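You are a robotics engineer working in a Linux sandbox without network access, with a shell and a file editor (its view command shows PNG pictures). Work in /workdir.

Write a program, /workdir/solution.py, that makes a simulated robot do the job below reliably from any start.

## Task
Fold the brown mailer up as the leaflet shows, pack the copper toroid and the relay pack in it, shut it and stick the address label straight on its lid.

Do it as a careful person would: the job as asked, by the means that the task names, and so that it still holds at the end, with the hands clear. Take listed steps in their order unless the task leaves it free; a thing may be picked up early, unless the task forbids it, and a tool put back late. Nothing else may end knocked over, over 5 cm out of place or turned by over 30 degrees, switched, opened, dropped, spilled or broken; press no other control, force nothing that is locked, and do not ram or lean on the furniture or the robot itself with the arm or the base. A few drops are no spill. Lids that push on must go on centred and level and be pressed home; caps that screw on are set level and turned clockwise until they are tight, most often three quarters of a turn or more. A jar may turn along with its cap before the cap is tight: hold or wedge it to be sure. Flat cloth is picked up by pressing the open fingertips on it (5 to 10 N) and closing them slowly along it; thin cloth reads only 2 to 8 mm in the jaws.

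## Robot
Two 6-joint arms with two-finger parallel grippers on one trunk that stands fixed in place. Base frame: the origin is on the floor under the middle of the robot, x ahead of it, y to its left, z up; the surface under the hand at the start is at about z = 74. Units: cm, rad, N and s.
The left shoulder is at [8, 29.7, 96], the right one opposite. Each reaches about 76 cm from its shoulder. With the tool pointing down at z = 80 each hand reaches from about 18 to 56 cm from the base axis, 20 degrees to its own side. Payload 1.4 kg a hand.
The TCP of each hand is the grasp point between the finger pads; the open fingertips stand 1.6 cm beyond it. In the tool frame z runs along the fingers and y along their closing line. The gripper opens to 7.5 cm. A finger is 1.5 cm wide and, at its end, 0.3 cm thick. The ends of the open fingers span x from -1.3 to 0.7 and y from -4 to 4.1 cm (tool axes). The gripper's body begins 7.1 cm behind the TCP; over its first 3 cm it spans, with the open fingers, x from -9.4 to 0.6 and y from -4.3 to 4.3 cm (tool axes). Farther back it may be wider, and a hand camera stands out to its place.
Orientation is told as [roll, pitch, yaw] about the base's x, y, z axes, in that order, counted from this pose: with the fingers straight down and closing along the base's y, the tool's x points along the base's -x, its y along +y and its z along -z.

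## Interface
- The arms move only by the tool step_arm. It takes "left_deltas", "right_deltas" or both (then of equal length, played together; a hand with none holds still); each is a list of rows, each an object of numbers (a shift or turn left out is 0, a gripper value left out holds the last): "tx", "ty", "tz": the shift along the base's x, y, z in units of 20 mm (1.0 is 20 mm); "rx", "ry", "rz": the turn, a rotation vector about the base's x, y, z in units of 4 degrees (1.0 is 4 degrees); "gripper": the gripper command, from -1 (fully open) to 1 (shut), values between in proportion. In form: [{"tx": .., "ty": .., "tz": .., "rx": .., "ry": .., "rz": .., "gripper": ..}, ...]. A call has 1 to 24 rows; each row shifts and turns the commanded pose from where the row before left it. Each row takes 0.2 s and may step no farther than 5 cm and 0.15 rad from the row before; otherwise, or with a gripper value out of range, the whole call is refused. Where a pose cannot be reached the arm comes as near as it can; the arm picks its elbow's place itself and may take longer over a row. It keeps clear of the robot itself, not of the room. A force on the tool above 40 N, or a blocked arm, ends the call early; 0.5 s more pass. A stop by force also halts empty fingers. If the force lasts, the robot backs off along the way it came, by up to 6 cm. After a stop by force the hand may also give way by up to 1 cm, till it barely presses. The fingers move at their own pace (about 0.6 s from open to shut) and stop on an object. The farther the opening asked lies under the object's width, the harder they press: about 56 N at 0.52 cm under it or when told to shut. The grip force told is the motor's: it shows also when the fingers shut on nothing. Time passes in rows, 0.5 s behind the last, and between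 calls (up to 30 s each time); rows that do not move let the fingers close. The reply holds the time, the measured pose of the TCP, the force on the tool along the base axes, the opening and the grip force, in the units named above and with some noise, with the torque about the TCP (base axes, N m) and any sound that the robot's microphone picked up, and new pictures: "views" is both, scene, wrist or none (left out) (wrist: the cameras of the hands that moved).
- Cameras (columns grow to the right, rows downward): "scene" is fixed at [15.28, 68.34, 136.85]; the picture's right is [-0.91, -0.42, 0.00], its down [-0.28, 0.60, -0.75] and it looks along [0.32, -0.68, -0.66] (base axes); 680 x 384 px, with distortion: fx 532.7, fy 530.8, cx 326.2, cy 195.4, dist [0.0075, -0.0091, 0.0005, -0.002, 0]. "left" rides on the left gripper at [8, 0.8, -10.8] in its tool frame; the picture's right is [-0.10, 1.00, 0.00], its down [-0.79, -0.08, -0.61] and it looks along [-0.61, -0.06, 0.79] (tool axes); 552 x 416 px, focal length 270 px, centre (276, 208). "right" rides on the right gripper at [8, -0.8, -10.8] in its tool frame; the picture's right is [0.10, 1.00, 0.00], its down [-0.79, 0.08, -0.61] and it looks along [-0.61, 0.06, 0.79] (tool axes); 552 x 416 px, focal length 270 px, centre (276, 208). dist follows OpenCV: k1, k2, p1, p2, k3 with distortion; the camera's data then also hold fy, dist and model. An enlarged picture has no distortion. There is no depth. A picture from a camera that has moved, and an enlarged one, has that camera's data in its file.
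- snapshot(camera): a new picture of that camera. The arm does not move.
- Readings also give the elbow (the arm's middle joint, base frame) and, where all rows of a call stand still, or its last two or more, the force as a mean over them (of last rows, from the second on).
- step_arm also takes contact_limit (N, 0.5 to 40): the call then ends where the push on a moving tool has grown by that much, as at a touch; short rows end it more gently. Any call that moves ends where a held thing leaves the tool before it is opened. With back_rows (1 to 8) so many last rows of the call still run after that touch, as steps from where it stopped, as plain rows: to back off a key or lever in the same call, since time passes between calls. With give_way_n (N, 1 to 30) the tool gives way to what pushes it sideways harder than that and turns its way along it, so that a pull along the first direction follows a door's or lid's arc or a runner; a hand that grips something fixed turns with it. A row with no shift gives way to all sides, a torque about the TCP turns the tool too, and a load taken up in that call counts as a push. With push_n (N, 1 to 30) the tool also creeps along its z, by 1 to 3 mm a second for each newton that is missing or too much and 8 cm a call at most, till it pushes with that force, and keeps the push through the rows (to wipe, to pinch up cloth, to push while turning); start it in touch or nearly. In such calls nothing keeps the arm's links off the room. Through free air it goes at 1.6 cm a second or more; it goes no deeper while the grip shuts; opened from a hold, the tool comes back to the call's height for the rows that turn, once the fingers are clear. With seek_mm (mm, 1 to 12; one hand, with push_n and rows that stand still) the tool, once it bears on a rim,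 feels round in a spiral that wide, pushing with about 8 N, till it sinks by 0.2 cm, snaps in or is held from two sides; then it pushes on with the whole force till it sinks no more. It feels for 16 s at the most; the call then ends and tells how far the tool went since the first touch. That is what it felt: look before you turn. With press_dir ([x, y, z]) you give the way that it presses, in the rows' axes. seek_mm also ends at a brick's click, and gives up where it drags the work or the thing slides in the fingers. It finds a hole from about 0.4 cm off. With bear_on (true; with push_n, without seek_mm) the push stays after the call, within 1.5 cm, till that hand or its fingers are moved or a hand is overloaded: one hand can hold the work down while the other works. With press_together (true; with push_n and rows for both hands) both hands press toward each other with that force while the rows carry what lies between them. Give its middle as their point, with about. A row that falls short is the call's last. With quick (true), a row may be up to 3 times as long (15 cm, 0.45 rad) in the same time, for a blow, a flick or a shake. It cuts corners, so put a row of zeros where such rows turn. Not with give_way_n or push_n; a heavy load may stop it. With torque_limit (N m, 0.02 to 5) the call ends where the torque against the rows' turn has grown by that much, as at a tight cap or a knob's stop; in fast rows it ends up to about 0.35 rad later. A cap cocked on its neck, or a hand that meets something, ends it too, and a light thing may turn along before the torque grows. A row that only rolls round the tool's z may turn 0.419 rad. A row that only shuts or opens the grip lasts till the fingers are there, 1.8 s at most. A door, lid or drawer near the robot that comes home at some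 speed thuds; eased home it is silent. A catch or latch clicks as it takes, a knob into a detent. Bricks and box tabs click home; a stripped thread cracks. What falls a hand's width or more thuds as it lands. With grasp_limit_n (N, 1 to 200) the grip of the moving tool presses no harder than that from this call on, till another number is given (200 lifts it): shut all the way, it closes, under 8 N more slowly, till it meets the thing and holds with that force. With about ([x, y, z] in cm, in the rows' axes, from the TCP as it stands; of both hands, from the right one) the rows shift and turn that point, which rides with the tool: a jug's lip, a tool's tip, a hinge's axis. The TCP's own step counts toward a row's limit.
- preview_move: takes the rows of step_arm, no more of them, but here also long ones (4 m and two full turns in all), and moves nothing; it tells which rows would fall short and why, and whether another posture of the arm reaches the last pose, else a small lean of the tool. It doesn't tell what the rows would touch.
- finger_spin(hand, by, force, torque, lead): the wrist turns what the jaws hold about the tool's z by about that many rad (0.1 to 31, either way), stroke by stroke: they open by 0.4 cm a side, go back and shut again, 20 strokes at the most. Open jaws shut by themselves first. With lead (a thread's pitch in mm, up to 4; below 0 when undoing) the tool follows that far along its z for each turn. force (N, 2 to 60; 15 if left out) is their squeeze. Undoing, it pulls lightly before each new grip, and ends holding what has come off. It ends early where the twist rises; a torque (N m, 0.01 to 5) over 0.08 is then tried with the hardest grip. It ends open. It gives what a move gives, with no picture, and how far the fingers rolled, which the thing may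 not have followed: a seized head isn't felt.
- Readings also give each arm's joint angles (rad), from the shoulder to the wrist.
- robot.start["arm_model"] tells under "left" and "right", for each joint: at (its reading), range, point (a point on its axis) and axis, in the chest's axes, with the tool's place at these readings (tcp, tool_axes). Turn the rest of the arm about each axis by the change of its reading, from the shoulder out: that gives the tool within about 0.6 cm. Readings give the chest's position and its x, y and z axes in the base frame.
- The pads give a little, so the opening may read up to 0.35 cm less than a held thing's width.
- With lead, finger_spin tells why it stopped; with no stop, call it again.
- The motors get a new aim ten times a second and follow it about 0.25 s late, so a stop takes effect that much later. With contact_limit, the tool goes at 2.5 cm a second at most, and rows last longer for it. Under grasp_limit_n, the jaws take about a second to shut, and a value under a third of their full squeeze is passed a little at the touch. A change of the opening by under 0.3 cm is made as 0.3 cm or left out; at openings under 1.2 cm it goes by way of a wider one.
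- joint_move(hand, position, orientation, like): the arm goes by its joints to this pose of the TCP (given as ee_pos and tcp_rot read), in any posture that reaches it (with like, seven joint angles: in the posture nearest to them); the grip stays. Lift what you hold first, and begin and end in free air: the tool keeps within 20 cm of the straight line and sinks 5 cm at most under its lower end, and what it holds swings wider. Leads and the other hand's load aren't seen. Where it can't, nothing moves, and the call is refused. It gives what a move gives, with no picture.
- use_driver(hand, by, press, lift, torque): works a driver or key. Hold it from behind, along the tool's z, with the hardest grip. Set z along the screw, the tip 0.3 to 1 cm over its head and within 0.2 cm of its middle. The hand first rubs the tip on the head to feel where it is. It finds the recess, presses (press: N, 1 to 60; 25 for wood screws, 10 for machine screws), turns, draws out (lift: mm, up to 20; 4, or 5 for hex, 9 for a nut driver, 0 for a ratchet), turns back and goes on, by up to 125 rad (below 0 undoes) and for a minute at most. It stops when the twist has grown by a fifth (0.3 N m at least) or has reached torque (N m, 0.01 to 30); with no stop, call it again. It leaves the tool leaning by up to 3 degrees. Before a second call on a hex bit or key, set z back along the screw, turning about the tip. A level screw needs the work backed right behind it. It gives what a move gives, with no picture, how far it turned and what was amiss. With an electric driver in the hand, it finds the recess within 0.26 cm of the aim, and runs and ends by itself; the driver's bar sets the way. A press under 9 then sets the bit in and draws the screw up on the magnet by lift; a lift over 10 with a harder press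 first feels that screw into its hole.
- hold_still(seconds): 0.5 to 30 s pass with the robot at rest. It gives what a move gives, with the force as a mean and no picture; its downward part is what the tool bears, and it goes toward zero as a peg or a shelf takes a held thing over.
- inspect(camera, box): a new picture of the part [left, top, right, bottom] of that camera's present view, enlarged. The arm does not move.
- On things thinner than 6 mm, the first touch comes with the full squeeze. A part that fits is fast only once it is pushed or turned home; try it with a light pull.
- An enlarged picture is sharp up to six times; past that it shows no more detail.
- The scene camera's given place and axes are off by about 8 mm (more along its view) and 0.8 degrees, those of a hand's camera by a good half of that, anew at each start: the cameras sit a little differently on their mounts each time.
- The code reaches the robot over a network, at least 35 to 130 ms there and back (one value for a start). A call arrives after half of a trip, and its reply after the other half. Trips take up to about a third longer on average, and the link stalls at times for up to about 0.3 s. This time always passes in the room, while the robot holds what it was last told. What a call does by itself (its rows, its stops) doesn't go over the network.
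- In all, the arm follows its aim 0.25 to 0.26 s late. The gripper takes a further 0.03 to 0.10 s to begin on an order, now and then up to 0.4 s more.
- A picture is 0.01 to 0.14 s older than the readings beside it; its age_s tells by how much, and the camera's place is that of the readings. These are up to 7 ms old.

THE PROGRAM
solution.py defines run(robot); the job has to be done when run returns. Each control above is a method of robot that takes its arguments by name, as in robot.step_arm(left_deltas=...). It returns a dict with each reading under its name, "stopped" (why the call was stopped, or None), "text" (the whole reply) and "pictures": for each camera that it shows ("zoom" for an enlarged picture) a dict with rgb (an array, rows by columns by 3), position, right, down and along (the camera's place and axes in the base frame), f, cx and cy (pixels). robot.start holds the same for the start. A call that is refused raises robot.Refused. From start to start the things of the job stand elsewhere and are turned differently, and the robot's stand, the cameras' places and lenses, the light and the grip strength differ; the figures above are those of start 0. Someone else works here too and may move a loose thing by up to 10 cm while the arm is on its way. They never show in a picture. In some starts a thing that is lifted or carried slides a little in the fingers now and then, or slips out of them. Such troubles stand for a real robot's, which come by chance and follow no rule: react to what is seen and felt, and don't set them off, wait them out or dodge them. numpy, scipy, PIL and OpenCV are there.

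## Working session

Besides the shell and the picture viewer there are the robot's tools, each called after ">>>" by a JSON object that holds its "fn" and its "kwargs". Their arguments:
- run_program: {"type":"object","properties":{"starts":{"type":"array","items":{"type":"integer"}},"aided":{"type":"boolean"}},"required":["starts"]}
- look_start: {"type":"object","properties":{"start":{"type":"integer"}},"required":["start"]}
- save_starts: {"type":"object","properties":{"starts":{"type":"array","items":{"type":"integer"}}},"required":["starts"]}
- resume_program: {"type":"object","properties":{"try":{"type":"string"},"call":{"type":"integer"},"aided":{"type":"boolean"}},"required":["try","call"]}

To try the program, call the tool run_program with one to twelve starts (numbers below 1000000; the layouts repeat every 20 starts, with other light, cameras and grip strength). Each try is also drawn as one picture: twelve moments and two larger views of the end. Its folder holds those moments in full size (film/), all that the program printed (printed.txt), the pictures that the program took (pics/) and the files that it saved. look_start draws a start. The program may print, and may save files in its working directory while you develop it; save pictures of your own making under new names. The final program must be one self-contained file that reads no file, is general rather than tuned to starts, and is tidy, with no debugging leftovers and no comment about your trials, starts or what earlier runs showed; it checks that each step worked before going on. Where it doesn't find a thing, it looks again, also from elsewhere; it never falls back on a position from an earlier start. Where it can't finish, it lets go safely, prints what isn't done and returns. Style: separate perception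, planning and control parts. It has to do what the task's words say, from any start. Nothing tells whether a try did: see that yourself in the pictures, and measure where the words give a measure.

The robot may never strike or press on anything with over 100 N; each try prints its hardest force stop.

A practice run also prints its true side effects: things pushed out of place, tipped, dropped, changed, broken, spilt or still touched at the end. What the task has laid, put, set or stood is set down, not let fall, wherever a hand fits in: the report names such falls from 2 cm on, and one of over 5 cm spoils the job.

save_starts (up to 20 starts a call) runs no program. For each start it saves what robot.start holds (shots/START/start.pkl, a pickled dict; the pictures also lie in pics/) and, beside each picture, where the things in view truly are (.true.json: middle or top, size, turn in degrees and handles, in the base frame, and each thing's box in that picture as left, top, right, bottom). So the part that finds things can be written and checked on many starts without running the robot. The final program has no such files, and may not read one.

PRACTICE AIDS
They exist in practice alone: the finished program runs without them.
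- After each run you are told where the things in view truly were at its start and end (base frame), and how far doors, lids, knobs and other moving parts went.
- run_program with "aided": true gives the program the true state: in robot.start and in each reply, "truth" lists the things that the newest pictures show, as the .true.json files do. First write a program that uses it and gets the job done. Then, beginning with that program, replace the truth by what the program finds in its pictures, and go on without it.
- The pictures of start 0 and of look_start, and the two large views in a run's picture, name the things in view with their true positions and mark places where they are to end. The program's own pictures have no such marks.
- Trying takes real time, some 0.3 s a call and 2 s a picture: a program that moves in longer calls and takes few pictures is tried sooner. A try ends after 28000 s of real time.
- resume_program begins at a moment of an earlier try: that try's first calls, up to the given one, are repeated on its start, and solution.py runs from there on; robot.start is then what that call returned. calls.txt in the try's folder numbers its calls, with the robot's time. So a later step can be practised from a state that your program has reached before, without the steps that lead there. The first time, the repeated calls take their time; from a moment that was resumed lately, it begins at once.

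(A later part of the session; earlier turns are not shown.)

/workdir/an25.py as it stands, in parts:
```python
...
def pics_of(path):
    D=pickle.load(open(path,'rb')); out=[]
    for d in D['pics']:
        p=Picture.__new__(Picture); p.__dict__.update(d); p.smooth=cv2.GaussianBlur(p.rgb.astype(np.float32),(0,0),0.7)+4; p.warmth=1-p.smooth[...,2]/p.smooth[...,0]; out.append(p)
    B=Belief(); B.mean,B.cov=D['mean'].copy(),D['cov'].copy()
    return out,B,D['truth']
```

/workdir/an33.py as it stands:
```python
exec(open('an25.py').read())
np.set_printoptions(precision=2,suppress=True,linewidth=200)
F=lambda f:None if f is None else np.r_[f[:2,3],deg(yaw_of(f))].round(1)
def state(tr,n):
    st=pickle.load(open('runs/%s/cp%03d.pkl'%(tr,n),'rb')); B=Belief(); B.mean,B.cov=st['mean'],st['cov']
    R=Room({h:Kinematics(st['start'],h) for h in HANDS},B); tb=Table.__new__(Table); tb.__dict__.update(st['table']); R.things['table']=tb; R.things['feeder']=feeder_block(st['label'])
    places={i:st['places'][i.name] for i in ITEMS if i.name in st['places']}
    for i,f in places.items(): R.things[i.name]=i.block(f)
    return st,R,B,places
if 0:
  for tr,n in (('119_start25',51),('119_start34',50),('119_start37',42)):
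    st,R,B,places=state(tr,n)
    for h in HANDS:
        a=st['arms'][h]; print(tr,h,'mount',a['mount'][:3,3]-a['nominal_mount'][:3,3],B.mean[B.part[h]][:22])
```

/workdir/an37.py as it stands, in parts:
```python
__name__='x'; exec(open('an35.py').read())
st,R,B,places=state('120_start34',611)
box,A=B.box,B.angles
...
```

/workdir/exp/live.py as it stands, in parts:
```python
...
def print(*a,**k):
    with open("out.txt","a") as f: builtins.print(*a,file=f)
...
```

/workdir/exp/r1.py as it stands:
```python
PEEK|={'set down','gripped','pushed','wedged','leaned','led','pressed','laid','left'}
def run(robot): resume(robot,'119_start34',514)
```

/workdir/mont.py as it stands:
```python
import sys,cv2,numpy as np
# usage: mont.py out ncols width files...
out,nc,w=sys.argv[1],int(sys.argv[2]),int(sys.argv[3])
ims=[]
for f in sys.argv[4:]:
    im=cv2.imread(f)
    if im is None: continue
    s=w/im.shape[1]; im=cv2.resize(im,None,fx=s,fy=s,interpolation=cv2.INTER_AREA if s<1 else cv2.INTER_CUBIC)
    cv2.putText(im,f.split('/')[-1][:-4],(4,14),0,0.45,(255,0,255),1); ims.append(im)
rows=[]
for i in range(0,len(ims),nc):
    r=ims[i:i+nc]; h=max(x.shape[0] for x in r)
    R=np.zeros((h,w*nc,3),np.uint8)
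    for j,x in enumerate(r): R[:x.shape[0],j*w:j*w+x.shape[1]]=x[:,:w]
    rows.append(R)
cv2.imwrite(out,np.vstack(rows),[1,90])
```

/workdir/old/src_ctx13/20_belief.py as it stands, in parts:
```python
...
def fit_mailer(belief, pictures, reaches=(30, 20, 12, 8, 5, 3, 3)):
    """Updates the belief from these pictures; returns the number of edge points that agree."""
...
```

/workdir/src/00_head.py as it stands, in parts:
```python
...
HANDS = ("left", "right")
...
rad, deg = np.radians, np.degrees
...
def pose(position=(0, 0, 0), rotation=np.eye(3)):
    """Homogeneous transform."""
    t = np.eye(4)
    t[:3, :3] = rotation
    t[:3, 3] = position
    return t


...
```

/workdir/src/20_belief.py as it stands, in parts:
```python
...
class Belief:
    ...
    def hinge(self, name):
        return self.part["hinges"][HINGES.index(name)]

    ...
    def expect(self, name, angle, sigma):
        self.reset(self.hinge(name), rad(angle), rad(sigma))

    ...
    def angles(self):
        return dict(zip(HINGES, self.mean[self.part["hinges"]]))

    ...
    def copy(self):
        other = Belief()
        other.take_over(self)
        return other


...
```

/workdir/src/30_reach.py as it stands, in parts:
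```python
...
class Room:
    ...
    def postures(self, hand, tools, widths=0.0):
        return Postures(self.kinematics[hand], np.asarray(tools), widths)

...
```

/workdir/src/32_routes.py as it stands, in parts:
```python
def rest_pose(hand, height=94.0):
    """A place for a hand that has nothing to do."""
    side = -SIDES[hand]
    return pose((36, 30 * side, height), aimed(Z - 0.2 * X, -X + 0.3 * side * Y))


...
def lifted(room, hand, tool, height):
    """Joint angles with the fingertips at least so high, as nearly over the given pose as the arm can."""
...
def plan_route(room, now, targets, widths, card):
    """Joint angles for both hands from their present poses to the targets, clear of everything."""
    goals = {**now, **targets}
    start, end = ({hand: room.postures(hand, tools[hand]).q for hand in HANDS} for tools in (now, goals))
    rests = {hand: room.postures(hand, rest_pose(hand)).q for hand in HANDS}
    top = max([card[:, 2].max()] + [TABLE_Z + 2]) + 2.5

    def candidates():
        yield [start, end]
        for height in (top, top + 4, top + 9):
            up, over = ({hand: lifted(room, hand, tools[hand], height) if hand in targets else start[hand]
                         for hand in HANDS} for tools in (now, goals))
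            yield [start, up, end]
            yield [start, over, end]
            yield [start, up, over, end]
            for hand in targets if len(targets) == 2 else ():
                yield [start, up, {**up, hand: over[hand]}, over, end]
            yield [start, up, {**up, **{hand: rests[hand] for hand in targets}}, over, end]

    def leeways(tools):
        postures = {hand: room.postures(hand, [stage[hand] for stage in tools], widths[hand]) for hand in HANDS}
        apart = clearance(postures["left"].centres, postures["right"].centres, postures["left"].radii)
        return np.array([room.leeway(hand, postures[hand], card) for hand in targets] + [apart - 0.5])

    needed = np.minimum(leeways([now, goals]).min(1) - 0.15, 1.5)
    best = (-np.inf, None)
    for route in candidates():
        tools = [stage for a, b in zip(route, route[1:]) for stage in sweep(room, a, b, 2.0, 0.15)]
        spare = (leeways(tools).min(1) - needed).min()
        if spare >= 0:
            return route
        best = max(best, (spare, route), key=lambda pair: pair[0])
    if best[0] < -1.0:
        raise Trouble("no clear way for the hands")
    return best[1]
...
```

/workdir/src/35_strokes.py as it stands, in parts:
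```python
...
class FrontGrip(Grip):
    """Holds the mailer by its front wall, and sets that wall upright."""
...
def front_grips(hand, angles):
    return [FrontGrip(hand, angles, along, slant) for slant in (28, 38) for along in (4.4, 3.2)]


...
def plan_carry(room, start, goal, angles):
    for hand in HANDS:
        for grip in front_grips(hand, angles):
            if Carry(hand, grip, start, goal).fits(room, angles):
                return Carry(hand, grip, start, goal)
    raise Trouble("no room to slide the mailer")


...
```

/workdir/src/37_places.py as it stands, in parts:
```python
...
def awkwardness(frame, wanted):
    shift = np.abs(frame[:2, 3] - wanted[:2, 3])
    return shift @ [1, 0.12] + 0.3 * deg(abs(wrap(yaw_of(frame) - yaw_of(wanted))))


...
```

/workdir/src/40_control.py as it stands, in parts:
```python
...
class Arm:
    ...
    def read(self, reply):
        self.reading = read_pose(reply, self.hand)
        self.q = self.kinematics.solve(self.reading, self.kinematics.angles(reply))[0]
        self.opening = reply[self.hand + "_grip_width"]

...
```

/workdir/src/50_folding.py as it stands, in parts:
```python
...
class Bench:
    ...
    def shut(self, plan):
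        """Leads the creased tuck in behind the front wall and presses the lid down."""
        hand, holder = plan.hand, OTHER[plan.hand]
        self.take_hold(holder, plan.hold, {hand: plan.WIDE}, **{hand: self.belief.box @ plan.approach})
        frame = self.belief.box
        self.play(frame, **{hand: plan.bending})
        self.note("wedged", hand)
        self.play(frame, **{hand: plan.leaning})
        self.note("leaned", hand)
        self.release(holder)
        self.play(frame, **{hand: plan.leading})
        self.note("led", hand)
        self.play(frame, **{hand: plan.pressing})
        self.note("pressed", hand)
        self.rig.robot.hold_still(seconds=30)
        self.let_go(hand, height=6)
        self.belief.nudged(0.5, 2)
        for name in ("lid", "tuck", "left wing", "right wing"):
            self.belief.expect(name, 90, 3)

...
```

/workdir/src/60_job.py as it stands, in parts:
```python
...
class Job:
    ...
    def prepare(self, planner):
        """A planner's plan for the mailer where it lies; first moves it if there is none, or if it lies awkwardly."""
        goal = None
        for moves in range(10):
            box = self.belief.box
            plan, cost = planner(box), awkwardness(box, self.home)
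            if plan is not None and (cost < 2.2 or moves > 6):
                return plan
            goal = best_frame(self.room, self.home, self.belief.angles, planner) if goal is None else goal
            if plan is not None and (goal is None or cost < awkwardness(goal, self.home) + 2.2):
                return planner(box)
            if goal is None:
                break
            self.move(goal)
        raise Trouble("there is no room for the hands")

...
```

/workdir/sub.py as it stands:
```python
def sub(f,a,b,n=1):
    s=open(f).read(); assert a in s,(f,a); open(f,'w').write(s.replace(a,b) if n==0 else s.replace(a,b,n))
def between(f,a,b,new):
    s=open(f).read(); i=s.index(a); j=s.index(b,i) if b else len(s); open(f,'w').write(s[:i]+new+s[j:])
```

```bash
cd /workdir; python3 - <<'EOF'
from sub import *
f='src/35_strokes.py'
sub(f,'''        for grip in front_grips(hand, angles):
            if Carry''','''        for grip in front_grips(hand, angles) + [FrontGrip(hand, angles, 2.4, 17)]:
            if Carry''')
f='src/60_job.py'
sub(f,'(cost < 2.2 or moves > 6)','(cost < 4 or moves > 4)')
sub(f,'awkwardness(goal, self.home) + 2.2','awkwardness(goal, self.home) + 4')
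f='src/32_routes.py'
between(f,'    def candidates():','    def leeways','''    def candidates(now, goals):
        start, end = joints(now), joints(goals)
        yield [start, end]
        for height in (top, top + 4, top + 9):
            up, over = ({hand: lifted(room, hand, tools[hand], height) if hand in targets else start[hand]
                         for hand in HANDS} for tools in (now, goals))
            yield [start, up, end]
            yield [start, over, end]
            yield [start, up, over, end]
            for hand in targets if len(targets) == 2 else ():
                yield [start, up, {**up, hand: over[hand]}, over, end]
            yield [start, up, {**up, **{hand: rests[hand] for hand in targets}}, over, end]

    def routes():
        """The plain ways first, then those on which a hand leaves or arrives along its fingers."""
        yield from candidates(now, goals)
        for back in (7, 13):
            for hand in targets:
                away, before = ({**tools, hand: tools[hand] @ pose(-back * Z)} for tools in (now, goals))
                yield from (route + [joints(goals)] for route in candidates(now, before))
                yield from ([joints(now)] + route for route in candidates(away, goals))

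''')
sub(f,'''    start, end = ({hand: room.postures(hand, tools[hand]).q for hand in HANDS} for tools in (now, goals))
    rests = {hand: room.postures(hand, rest_pose(hand)).q for hand in HANDS}
''','''    joints = lambda tools: {hand: room.postures(hand, tools[hand]).q for hand in HANDS}
    rests = joints({hand: rest_pose(hand) for hand in HANDS})
''')
sub(f,'for route in candidates():','for route in routes():')
EOF
python3 build.py exp/live.py exp/r1.py; grep -n -B3 -A3 "no clear way" runs/119_start37/printed.txt | cut -c1-200 | head -20
```

```text
115-  move [ 38.    6.4 -91.6] -> [ 37.5   6.  -96. ]
116-  look[343] box [ 38.1   6.4 -91.5] err [-0.5  0.2  0.5] front=70/77!! lfe=0/4
117-  obs[353] box [ 38.    6.1 -96.1] err [-0.6  0.1 -0.1] front=70/83!! lfe=0/3
118:back: no clear way for the hands
119-     trouble: front=70 ['fold_back', 'push', 'take_hold', 'travel', 'plan_route']
120-  obs[358] box [ 38.    6.1 -96.1] err [-0.6  0.1 -0.1] front=70/70 lt=0/-2 lfe=0/2
121-TASK back call 358 t 560 real 545 cpu 93
122:back: no clear way for the hands
123-     trouble: front=70 ['fold_back', 'push', 'take_hold', 'travel', 'plan_route']
124-  obs[363] box [ 38.    6.1 -96.2] err [-0.6  0.1 -0.2] front=70/70
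125-TASK back call 363 t 565 real 554 cpu 98
126:back: no clear way for the hands
127-     trouble: front=70 ['fold_back', 'push', 'take_hold', 'travel', 'plan_route']
128-  obs[368] box [ 38.    6.1 -96.2] err [-0.6  0.1 -0.2] front=70/69
129-TASK back call 368 t 570 real 563 cpu 102
130:back: no clear way for the hands
131-     trouble: front=70 ['fold_back', 'push', 'take_hold', 'travel', 'plan_route']
132-  obs[373] box [ 38.    6.1 -96.1] err [-0.6  0.1 -0.1] front=70/69 lt=0/-3
133-TASK back call 373 t 576 real 572 cpu 106
134:back: no clear way for the hands
```

>>> {"fn": "resume_program", "kwargs": {"try": "119_start34", "call": 514, "aided": true}}

```text
start 34: the program crashed; ended at 1226 s after 154 calls; force stops 0; side effects: order lid is still touched; order flap is still touched; picture: runs/121_start34/film.png
truly, at the start (base frame, cm): brown mailer middle [38.2, 2.4, 74.1], turned -85.0 degrees; copper toroid middle [48.5, 26.3, 74.8], turned 20.0 degrees; brown mailer inside top [38.6, 2.4, 74.3], turned -85.0 degrees; relay pack middle [32.5, 27.2, 74.8], turned -124.0 degrees; address label middle [57.9, -29.0, 81.6], turned -109.0 degrees; brown mailer left inner wall middle [36.7, 20.2, 74.1], turned to -0.0 degrees (shut 90.0, open 0.0); brown mailer left wall top middle [36.9, 17.1, 74.1], turned to -0.0 degrees (shut 90.0, open 0.0); brown mailer left outer wall middle [37.2, 14.0, 74.1], turned to -0.0 degrees (shut 90.0, open 0.0); brown mailer left front ear middle [30.2, 12.2, 74.1], turned to -0.0 degrees (shut 90.0, open 0.0); brown mailer left back ear middle [44.5, 13.4, 74.1], turned to 0.0 degrees (shut 90.0, open 0.0); brown mailer right front ear middle [32.0, -8.6, 74.1], turned to -0.0 degrees (shut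 90.0, open 0.0); brown mailer right wall top middle [39.6, -12.3, 74.1], turned to -0.0 degrees (shut 90.0, open 0.0); brown mailer right outer wall middle [39.3, -9.2, 74.1], turned to -0.0 degrees (shut 90.0, open 0.0); brown mailer right inner wall middle [39.8, -15.4, 74.1], turned to -0.0 degrees (shut 90.0, open 0.0); brown mailer front wall middle [31.0, 1.7, 74.1], turned to 0.0 degrees (shut 90.0, open 0.0); brown mailer left lid wing middle [51.8, 13.3, 74.1], turned to 0.0 degrees (shut 90.0, open 0.0)
truly, at the end (base frame, cm): brown mailer middle [30.8, 28.7, 81.1], turned -13.0 degrees; address label middle [57.9, -29.0, 81.6], turned -109.0 degrees; brown mailer tuck flap middle [38.2, 29.5, 93.4], turned to 81.7 degrees (shut 90.0, open 0.0); brown mailer lid middle [36.5, 32.5, 89.3], turned to 6.5 degrees (shut 90.0, open 0.0); brown mailer left lid wing middle [29.3, 32.1, 93.2], turned to 83.5 degrees (shut 90.0, open 0.0); brown mailer right lid wing middle [42.6, 29.0, 85.4], turned to 88.9 degrees (shut 90.0, open 0.0); brown mailer left wall top middle [26.4, 30.3, 90.2], turned to 84.6 degrees (shut 90.0, open 0.0); brown mailer back wall middle [33.0, 33.1, 83.1], turned to 90.1 degrees (shut 90.0, open 0.0); brown mailer front wall middle [31.3, 24.2, 83.8], turned to 89.7 degrees (shut 90.0, open 0.0); brown mailer right wall top middle [40.8, 26.9, 81.7], turned to 78.6 degrees (shut 90.0, open 0.0); brown mailer left outer wall middle [24.7, 30.4, 87.9], turned to 89.5 degrees (shut 90.0, open 0.0); brown mailer right inner wall middle [39.2, 27.1, 79.6], turned to 100.8 degrees (shut 90.0, open 0.0); brown mailer right outer wall middle [39.7, 26.9, 79.1], turned to 89.6 degrees (shut 90.0, open 0.0); brown mailer right front ear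 middle [38.8, 24.4, 79.3], turned to 89.4 degrees (shut 90.0, open 0.0); label feeder middle [63.3, -30.9, 77.7], turned -109.0 degrees; leaflet middle [76.5, 9.4, 87.3], turned -101.0 degrees
truly, parts that move: brown mailer left inner wall turns from 90 (shut) to 0 (open) degrees: -0 at the start, -0 to 97.8 on the way, 94.6 at the end; brown mailer left wall top turns from 90 (shut) to 0 (open) degrees: -0 at the start, -0 to 84.6 on the way, 84.6 at the end; brown mailer left outer wall turns from 90 (shut) to 0 (open) degrees: -0 at the start, -0 to 89.5 on the way, 89.5 at the end; brown mailer left front ear turns from 90 (shut) to 0 (open) degrees: -0 at the start, -0 to 89.4 on the way, 89.4 at the end; brown mailer left back ear turns from 90 (shut) to 0 (open) degrees: 0 at the start, 0 to 89.4 on the way, 89.4 at the end; brown mailer right front ear turns from 90 (shut) to 0 (open) degrees: -0 at the start, -0 to 89.4 on the way, 89.4 at the end; brown mailer right wall top turns from 90 (shut) to 0 (open) degrees: -0 at the start, -0 to 78.9 on the way, 78.6 at the end; brown mailer right outer wall turns from 90 (shut) to 0 (open) degrees: -0 at the start, -0 to 89.6 on the way, 89.6 at the end
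Traceback (most recent call last):
  File "solution.py", line 3166, in run
    def run(robot): resume(robot,'119_start34',514)
                    ~~~~~~^^^^^^^^^^^^^^^^^^^^^^^^^
  File "solution.py", line 3160, in resume
    try: job.work(); print('DONE')
         ~~~~~~~~^^
  File "solution.py", line 2929, in work
    action()
    ~~~~~~^^
  File "solution.py", line 3028, in stick_label
    plan = self.prepare(lambda box: next((peel for peel in takers if peel.can_lay(self.room, box, self.belief.angles)), None))
  File "solution.py", line 2949, in prepare
    self.move(goal)
    ~~~~~~~~~^^^^^^
  File "solution.py", line 3092, in <lambda>
    old=getattr(cls,name); setattr(cls,name,lambda s,*a,**k:f(old,s,*a,**k))
                                                            ~^^^^^^^^^^^^^^
  File "solution.py", line 3137, in _
    print('  move',FR(s.belief.box),'->',FR(goal)); old(s,goal)
                                                    ~~~^^^^^^^^
  File "solution.py", line 2959, in move
    self.bench.slide(Slide(self.room, plan_slide(self.room, box, goal, angles), angles))
                     ~~~~~^^^^^^^^^^^^^^^^^^^^^^^^^^^^^^^^^^^^^^^^^^^^^^^^^^^^^^^^^^^^^
  File "solution.py", line 1777, in __init__
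    card = standing_card(path[0], [angles], PANEL_NAMES if shut else ())
  File "solution.py", line 1111, in standing_card
    points = np.vstack([mailer_points(angles, [name for name in PANEL_NAMES if name not in without]) for angles in states])
                        ~~~~~~~~~~~~~^^^^^^^^^^^^^^^^^^^^^^^^^^^^^^^^^^^^^^^^^^^^^^^^^^^^^^^^^^^^^^^
  File "solution.py", line 261, in mailer_points
    return np.vstack([apply(poses[name], PANEL_POINTS[name]) for name in names])
           ~~~~~~~~~^^^^^^^^^^^^^^^^^^^^^^^^^^^^^^^^^^^^^^^^^^^^^^^^^^^^^^^^^^^^
ValueError: need at least one array to concatenate
```

```bash
cd /workdir; cat > o.sh <<'EOF'
#!/bin/bash
# usage: o.sh try [from-pattern]
f=runs/$1/out.txt
if [ -n "$2" ]; then sed -n "/$2/,\$p" $f; else cat $f; fi | sed -E 's/ (lt|li|rt|ri)=[0-9]+\/[0-9]+(!!)?//g' | cut -c1-${W:-170}
EOF
chmod +x o.sh; ./o.sh 121_start34 "TASK tuck"; cd runs/121_start34; ls *.jpg | tail -24 | tr '\n' ' '
```

```text
TASK tuck call 611 t 1083 real 246 cpu 13
  look[615] box [ 38.3  -0.7 -96.9] err [-0.8  0.2 -0.9] front=89/93 lid=1/-1 lg=83/88
  look[617] box [ 38.6  -0.7 -96.1] err [-0.8  0.3  1.9] TILT 2 lg=83/88
     gripped[619] l tip [-5.7  5.  16.6] w 0.21 f [6.4, 1.4, -0.2]  front=89 lg=83 back=89 rg=89
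     at[621] l tip [-5.5  7.8 15.7] w 0.21 f [0.3, 1.6, 5.0] angles [16.8 -2.8 45. ] lag [-0.2  0.5 -0.1] more [0. 0. 0.] 
     at[622] l tip [-5.4  8.7 13.7] w 0.19 f [-3.8, 3.6, 6.5] angles [ 24  -4 109] lag [-0.3  0.2 -0.5] more [0. 0. 0.] 
     pushed[623] l tip [-5.4  8.7 13.7] w 0.19 f [-3.8, 3.6, 6.5]  front=89 lg=83 tuck=102 rg=89 back=89
  obs[632] box [ 38.6  -0.9 -97.5] err [-0.6  0.   0.5] front=89/92 tuck=59/62 lg=83/88 rg=89/89
TASK lid call 632 t 1144 real 330 cpu 17
  look[636] box [ 38.6  -0.9 -97.5] err [-0.6  0.   0.5] front=89/92 tuck=59/62 lg=83/88
  look[639] box [ 39.   -0.8 -99. ] err [-0.3  0.1 -1. ] tuck=59/62
     wedged[640] l tip [-0.5  1.3 12.1] w 4.50 f [5.6, -0.9, 2.6]  tuck=105 front=89 lid=11 lg=83 rg=89 back=91
     leaned[642] l tip [-0.4 -0.2 10.1] w 4.20 f [9.1, -3.5, 2.0]  tuck=125 front=89 lid=25 lg=83 rg=89 back=91
     led[645] l tip [-0.2 -0.3  8.7] w 3.86 f [1.5, 1.0, 9.4]  tuck=133 lid=30 lg=85 front=89 back=91 rg=89
     pressed[647] l tip [-0.7 -1.5  7.7] w 6.31 f [-0.9, 2.9, 18.5]  lid=19 tuck=90 lg=83 back=91 front=89 rg=89
  obs[666] box [  26.7   -4.8 -129.4] err [ 11.1 -11.8 -77.4] TILT 18 front=89/103!! back=90/82!! lid=9/110!! tuck=81/90!! lg=83/90!! rg=89/90
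TASK label call 666 t 1219 real 436 cpu 32
  label right [  57.2   -29.06   81.6  -108.66] [57.9, -29.0, 81.6] -109.0 0
  move [  26.7   -4.8 -129.4] -> [ 37.5   0.  -92. ]
s592_look_right.jpg s596_look_left.jpg s599_gripped.jpg s603_pushed.jpg s611_obs_left.jpg s611_obs_right.jpg s611_obs_scene.jpg s615_look_right.jpg s617_look_left.jpg s620_gripped.jpg s624_pushed.jpg s632_obs_left.jpg s632_obs_right.jpg s632_obs_scene.jpg s636_look_right.jpg s639_look_left.jpg s641_wedged.jpg s643_leaned.jpg s646_led.jpg s648_pressed.jpg s666_obs_left.jpg s666_obs_right.jpg s666_obs_scene.jpg s668_label_right.jpg 
```

```bash
cd /workdir/runs/121_start34; python3 ../../mont.py ../../v/a.jpg 3 560 s636_look_right.jpg s641_wedged.jpg s643_leaned.jpg s646_led.jpg s648_pressed.jpg s666_obs_scene.jpg; sed -n '/^640/,/^65[0-2]/p' log.txt | cut -c1-170
```

```text
640 1158.6 l15 [41.14, -0.19, 87.5] w4.50 f[5.6, -0.9, 2.6] | [32.96, -2.86, 79.22] w0.00 f[-4.7, -1.6, 3.0]
642 1161.3 l10 [39.17, -0.03, 85.82] w4.20 f[9.1, -3.5, 2.0] | [32.92, -2.82, 79.17] w0.00 f[-5.1, -2.0, 3.5]
644 1163.2 r6 [39.15, -0.02, 85.82] w4.20 f[8.0, -3.0, 2.7] | [29.36, -8.16, 83.0] w0.00 f[1.7, 4.4, -3.3]
645 1165.6 l9 [38.61, -0.13, 84.44] w3.86 f[1.5, 1.0, 9.4] | [29.32, -8.21, 82.96] w0.00 f[1.4, 3.5, -2.8]
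647 1169.0 l13 [38.05, 0.41, 83.27] w6.31 f[-0.9, 2.9, 18.5] | [29.31, -8.23, 82.95] w0.00 f[0.4, 3.7, -3.5]
649 1199.6 hold_still [38.04, 0.39, 83.24] w6.27 f[-0.1, 1.7, 18.2] | [29.24, -8.43, 82.86] w0.00 f[1.0, 2.5, -2.8]
650 1201.9 l6 [36.23, 0.9, 88.49] w6.48 f[-0.5, 1.2, -2.2] | [29.24, -8.44, 82.86] w0.00 f[0.9, 3.0, -2.0]
```

View /workdir/v/a.jpg

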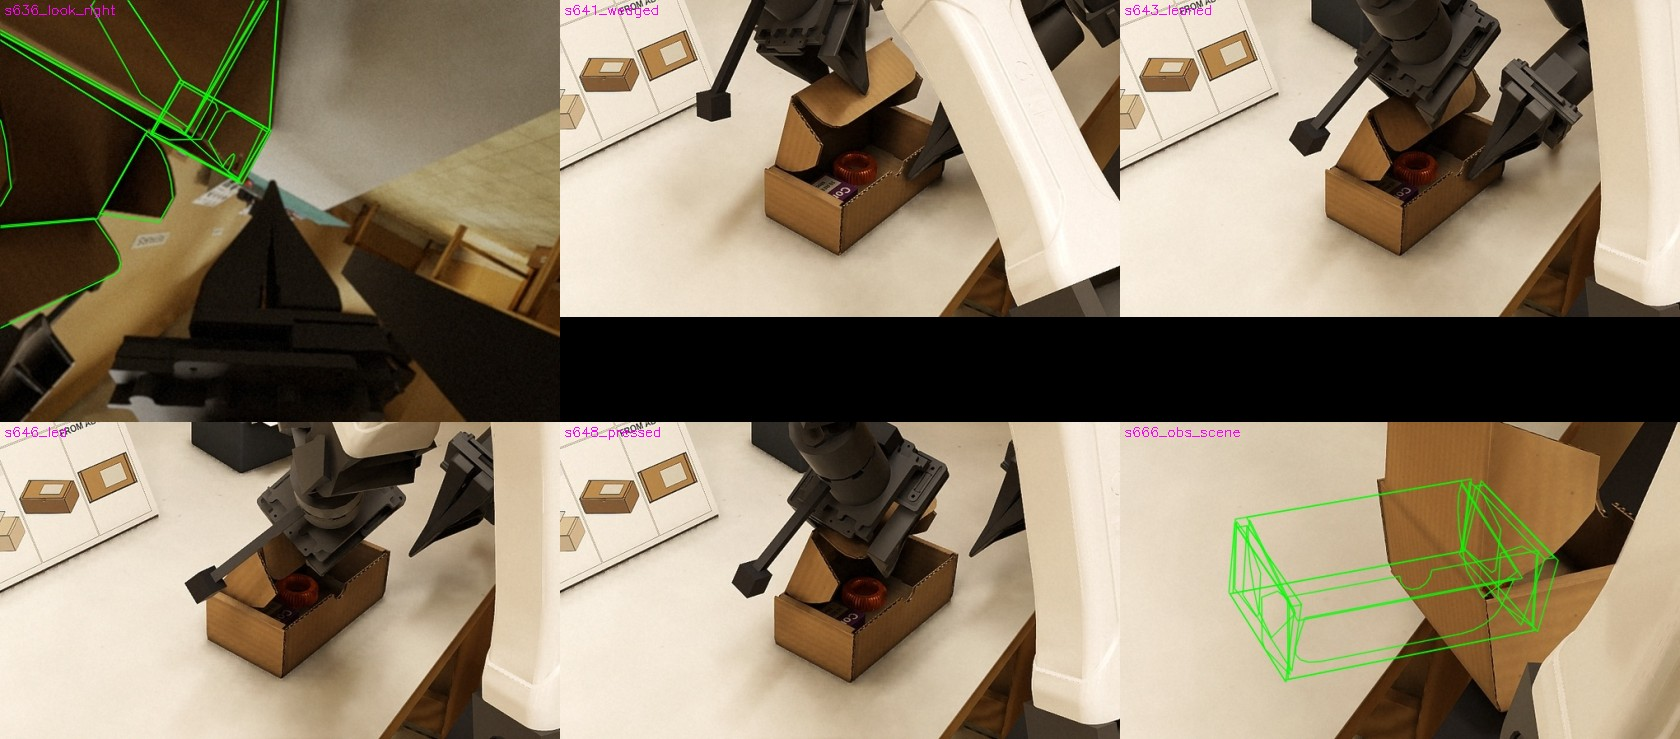

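```bash
cd /workdir; cut -c1-260 runs/108_start14/printed.txt | tail -22; for r in 109 110 111; do ls -d runs/${r}_*; done; cd runs/121_start34; python3 - <<'EOF'
import cv2,numpy as np
ims=[cv2.imread(f) for f in ('s641_wedged.jpg','s643_leaned.jpg','s646_led.jpg','s648_pressed.jpg')]
print(ims[0].shape)
out=[cv2.resize(i[40:330,220:500],None,fx=2,fy=2,interpolation=cv2.INTER_CUBIC) for i in ims]
im=np.hstack(out[:3]).astype(float); cv2.imwrite('../../v/a.jpg',255*(im/255)**0.6)
EOF
```

```text
1 look n 4 box 38.90 -3.07 -98.0 true [39.0, -3.1, 74.1] -98.0 0 back=89/88 front=89/88 lfe=89/89 li=97/97 lo=89/88 lt=82/82 lg=88/89 lid=-1/0 rt=80/80 rg=88/88 tuck=60/59 t 697.8
2 look n 89 box 39.09 -2.99 -97.8 true [39.2, -3.2, 74.1] -98.0 0 back=89/88 front=89/89 lfe=89/89 li=97/97 lo=89/88 lt=82/82 lg=88/89 lid=-1/0 ri=98/98 rg=88/88 tuck=60/60 t 700.9
     lag [ 0.33  0.06 -0.17] tip [ 0.34  1.37 12.1 ] w 4.49 1.0 clicks 0
3 wedged [39.2, -3.2, 74.1] -98.0 0 bw=91 fw=89 lfe=89 liw=97 llw=88 low=89 lwt=82 lid=12 rlw=88 rwt=80 tf=105
     lag [ 0.16  0.17 -0.08] tip [ 0.37 -1.23  9.5 ] w 4.38 2.2 clicks 0
4 leaned [39.2, -3.1, 74.1] -98.0 0 bw=91 fw=89 lfe=89 liw=97 llw=88 low=89 lwt=82 lid=40 rlw=88 rwt=80 tf=112
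     lag [ 0.29  0.03 -0.01] tip [ 0.22 -1.99  7.1 ] w 3.89 3.8 clicks 0
5 led [39.6, -2.9, 74.1] -98.0 0 bw=91 fw=89 lfe=89 llw=88 lwt=82 lid=66 riw=98 rlw=88 row=89 rwt=80 tf=113
     lag [-0.64  0.18  0.53] tip [ 1.2  -3.82  5.73] w 6.38 0.3 clicks 0
6 pressed [39.1, -3.4, 74.1] -98.0 0 bw=91 fw=89 lfe=89 llw=88 lwt=82 lid=91 riw=98 rlw=88 row=89 rwt=80 tf=88
7 shut [39.1, -3.4, 74.1] -98.0 0 bw=91 fw=89 lfe=89 liw=97 llw=88 low=89 lwt=82 lid=91 rlw=88 rwt=80 tf=88
CHECKPOINT shut call 416
runs/109_start14
runs/110_start14
runs/111_start14
(385, 680, 3)[ WARN:0@0.092] global loadsave.cpp:1063 imwrite_ Unsupported depth image for selected encoder is fallbacked to CV_8U.
```

View /workdir/v/a.jpg

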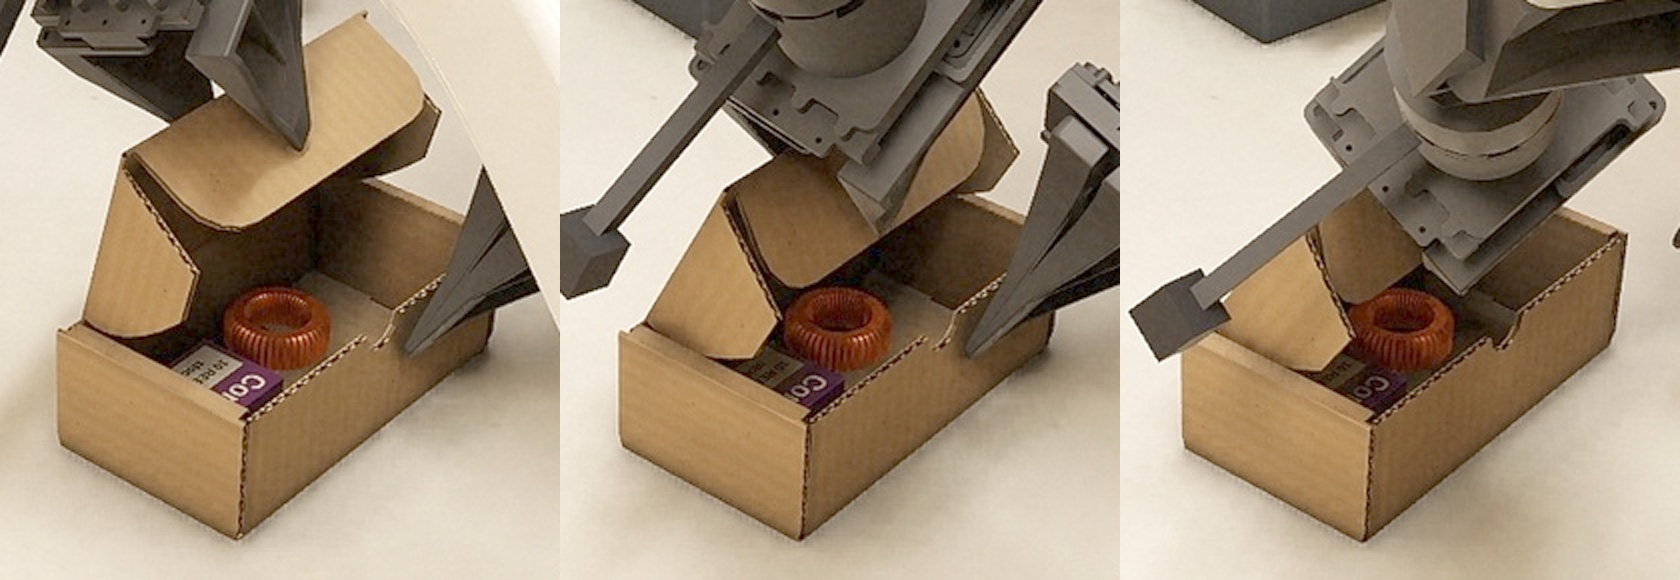

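```bash
cd /workdir; cat > an36.py <<'EOF'
exec(open('an33.py').read())
for run,n in (('121_start34',588),('121_start34',611),('121_start34',632),('120_start34',621)):
    pics,B,truth=pics_of('runs/%s/k%d_obs.pkl'%(run,n))
    tr=B.copy(); fit_mailer(tr,pics)
    for name in ('left wing','right wing'):
        if B.angles[name]<1: continue
        t2=tr.copy(); t2.expect(name,86,10); 
        out=[]
        for sub in ([0],[1],[2],[0,1,2]):
            t3=t2.copy(); fit_mailer(t3,[pics[i] for i in sub],(8,5,3,3)); out.append('%s %.1f+-%.1f'%(pics[sub[0]].source if len(sub)==1 else 'all',deg(t3.angles[name]),deg(t3.cov[t3.hinge(name),t3.hinge(name)]**.5)))
        print(n,name,truth[name.replace(' ',' lid ')]['now'],out)
EOF
python3 an36.py; cd runs/121_start34;  python3 ../../mont.py ../../v/a.jpg 3 640 s611_obs_left.jpg s611_obs_right.jpg s611_obs_scene.jpg; sed -n 1,48p ../../src/20_belief.py | head -5; sed -n '/^class Belief/,/^def find_fingertips/p' ../../src/20_belief.py
```

```text
588 right wing 89.1 ['scene 86.4+-9.9', 'left 87.3+-1.0', 'right 85.6+-1.0', 'all 87.3+-0.9']
611 left wing 83.6 ['scene 82.9+-0.9', 'left 83.0+-1.2', 'right 89.7+-1.4', 'all 88.5+-0.9']
611 right wing 89.1 ['scene 86.5+-9.8', 'left 89.4+-0.9', 'right 85.2+-1.2', 'all 89.5+-0.8']
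632 left wing 83.5 ['scene 87.6+-1.1', 'left 87.3+-0.9', 'right 89.1+-1.5', 'all 88.1+-0.7']
632 right wing 89.1 ['scene 89.2+-6.9', 'left 88.7+-1.0', 'right 90.6+-1.6', 'all 88.7+-0.9']
621 left wing 83.7 ['scene 82.8+-1.0', 'left 87.0+-1.1', 'right 89.8+-1.2', 'all 88.7+-0.8']
621 right wing 89.1 ['scene 87.7+-7.5', 'left 89.9+-0.9', 'right 85.1+-1.1', 'all 90.0+-0.8']
# ---------------------------------------------------------------- perception: cameras and estimation


class Picture:
    """An undistorted picture with its pinhole model and the pose that the robot reads for it."""
class Belief:
    """Gaussian estimate of both arms' errors, the scene camera's error and the mailer's state."""

    SIZES = {"left": 28, "right": 28, "left jitter": 6, "right jitter": 6, "scene": 6, "box": 6,
             "hinges": len(HINGES)}
    JITTER = np.r_[[0.06] * 3, [rad(0.17)] * 3]

    def __init__(self):
        ends = np.cumsum(list(self.SIZES.values()))
        self.part = {name: np.arange(end - size, end) for (name, size), end in zip(self.SIZES.items(), ends)}
        self.forget()

    def forget(self):
        self.mean = np.zeros(sum(self.SIZES.values()))
        self.cov = np.eye(len(self.mean))
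        self.reset("scene", 0, np.r_[[0.9] * 3, [rad(0.8)] * 3])
        self.reset("hinges", 0, 2e-3)
        for hand in HANDS:
            self.hand_moved(hand)

    def reset(self, part, mean, sigma):
        index = self.part[part] if isinstance(part, str) else np.atleast_1d(part)
        self.mean[index] = mean
        self.cov[index, :] = self.cov[:, index] = 0
        self.cov[index, index] = np.square(sigma)

    def loosen(self, part, sigma):
        index = self.part[part] if isinstance(part, str) else np.atleast_1d(part)
        self.cov[index, index] += np.square(sigma)

    def hand_moved(self, hand):
        self.reset(hand + " jitter", 0, self.JITTER)

    def nudged(self, shift, turn):
        """Notes that the mailer may have slid by so many cm and degrees."""
        self.loosen("box", [shift, shift, 0, 0, 0, rad(turn)])

    def hinge(self, name):
        return self.part["hinges"][HINGES.index(name)]

    def put(self, frame, shift, turn):
        """Takes the mailer to lie on the table in this frame, within so many cm and degrees."""
        self.reset("box", np.r_[frame[:2, 3], TABLE_Z, 0, 0, yaw_of(frame)], [shift, shift, 0.02, 1e-3, 1e-3, rad(turn)])

    def expect(self, name, angle, sigma):
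        self.reset(self.hinge(name), rad(angle), rad(sigma))

    @property
    def box(self):
        state = self.mean[self.part["box"]]
        return pose(state[:3], rot(np.r_[state[3:5], 0]) @ rot(Z * state[5]))

    @property
    def angles(self):
        return dict(zip(HINGES, self.mean[self.part["hinges"]]))

    def arm_error(self, hand, basis):
        return basis @ self.mean[self.part[hand]] + self.mean[self.part[hand + " jitter"]]

    def place_camera(self, picture):
        """Sets the picture's true pose; returns its twist's Jacobian and the point that it turns about."""
        jacobian = np.zeros((6, len(self.mean)))
        if picture.source == "scene":
            picture.pose = twisted(picture.read, self.mean[self.part["scene"]])
            jacobian[:, self.part["scene"]] = np.eye(6)
            return jacobian, picture.pose[:3, 3]
        tool = twisted(picture.tool, self.arm_error(picture.source, picture.basis))
        picture.pose = tool @ picture.mount
        jacobian[:, self.part[picture.source]] = picture.basis
        jacobian[:, self.part[picture.source + " jitter"]] = np.eye(6)
        return jacobian, tool[:3, 3]

    def take_over(self, other):
        self.mean, self.cov = other.mean.copy(), other.cov.copy()

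    def copy(self):
        other = Belief()
        other.take_over(self)
        return other


def find_fingertips(picture, mount):
```

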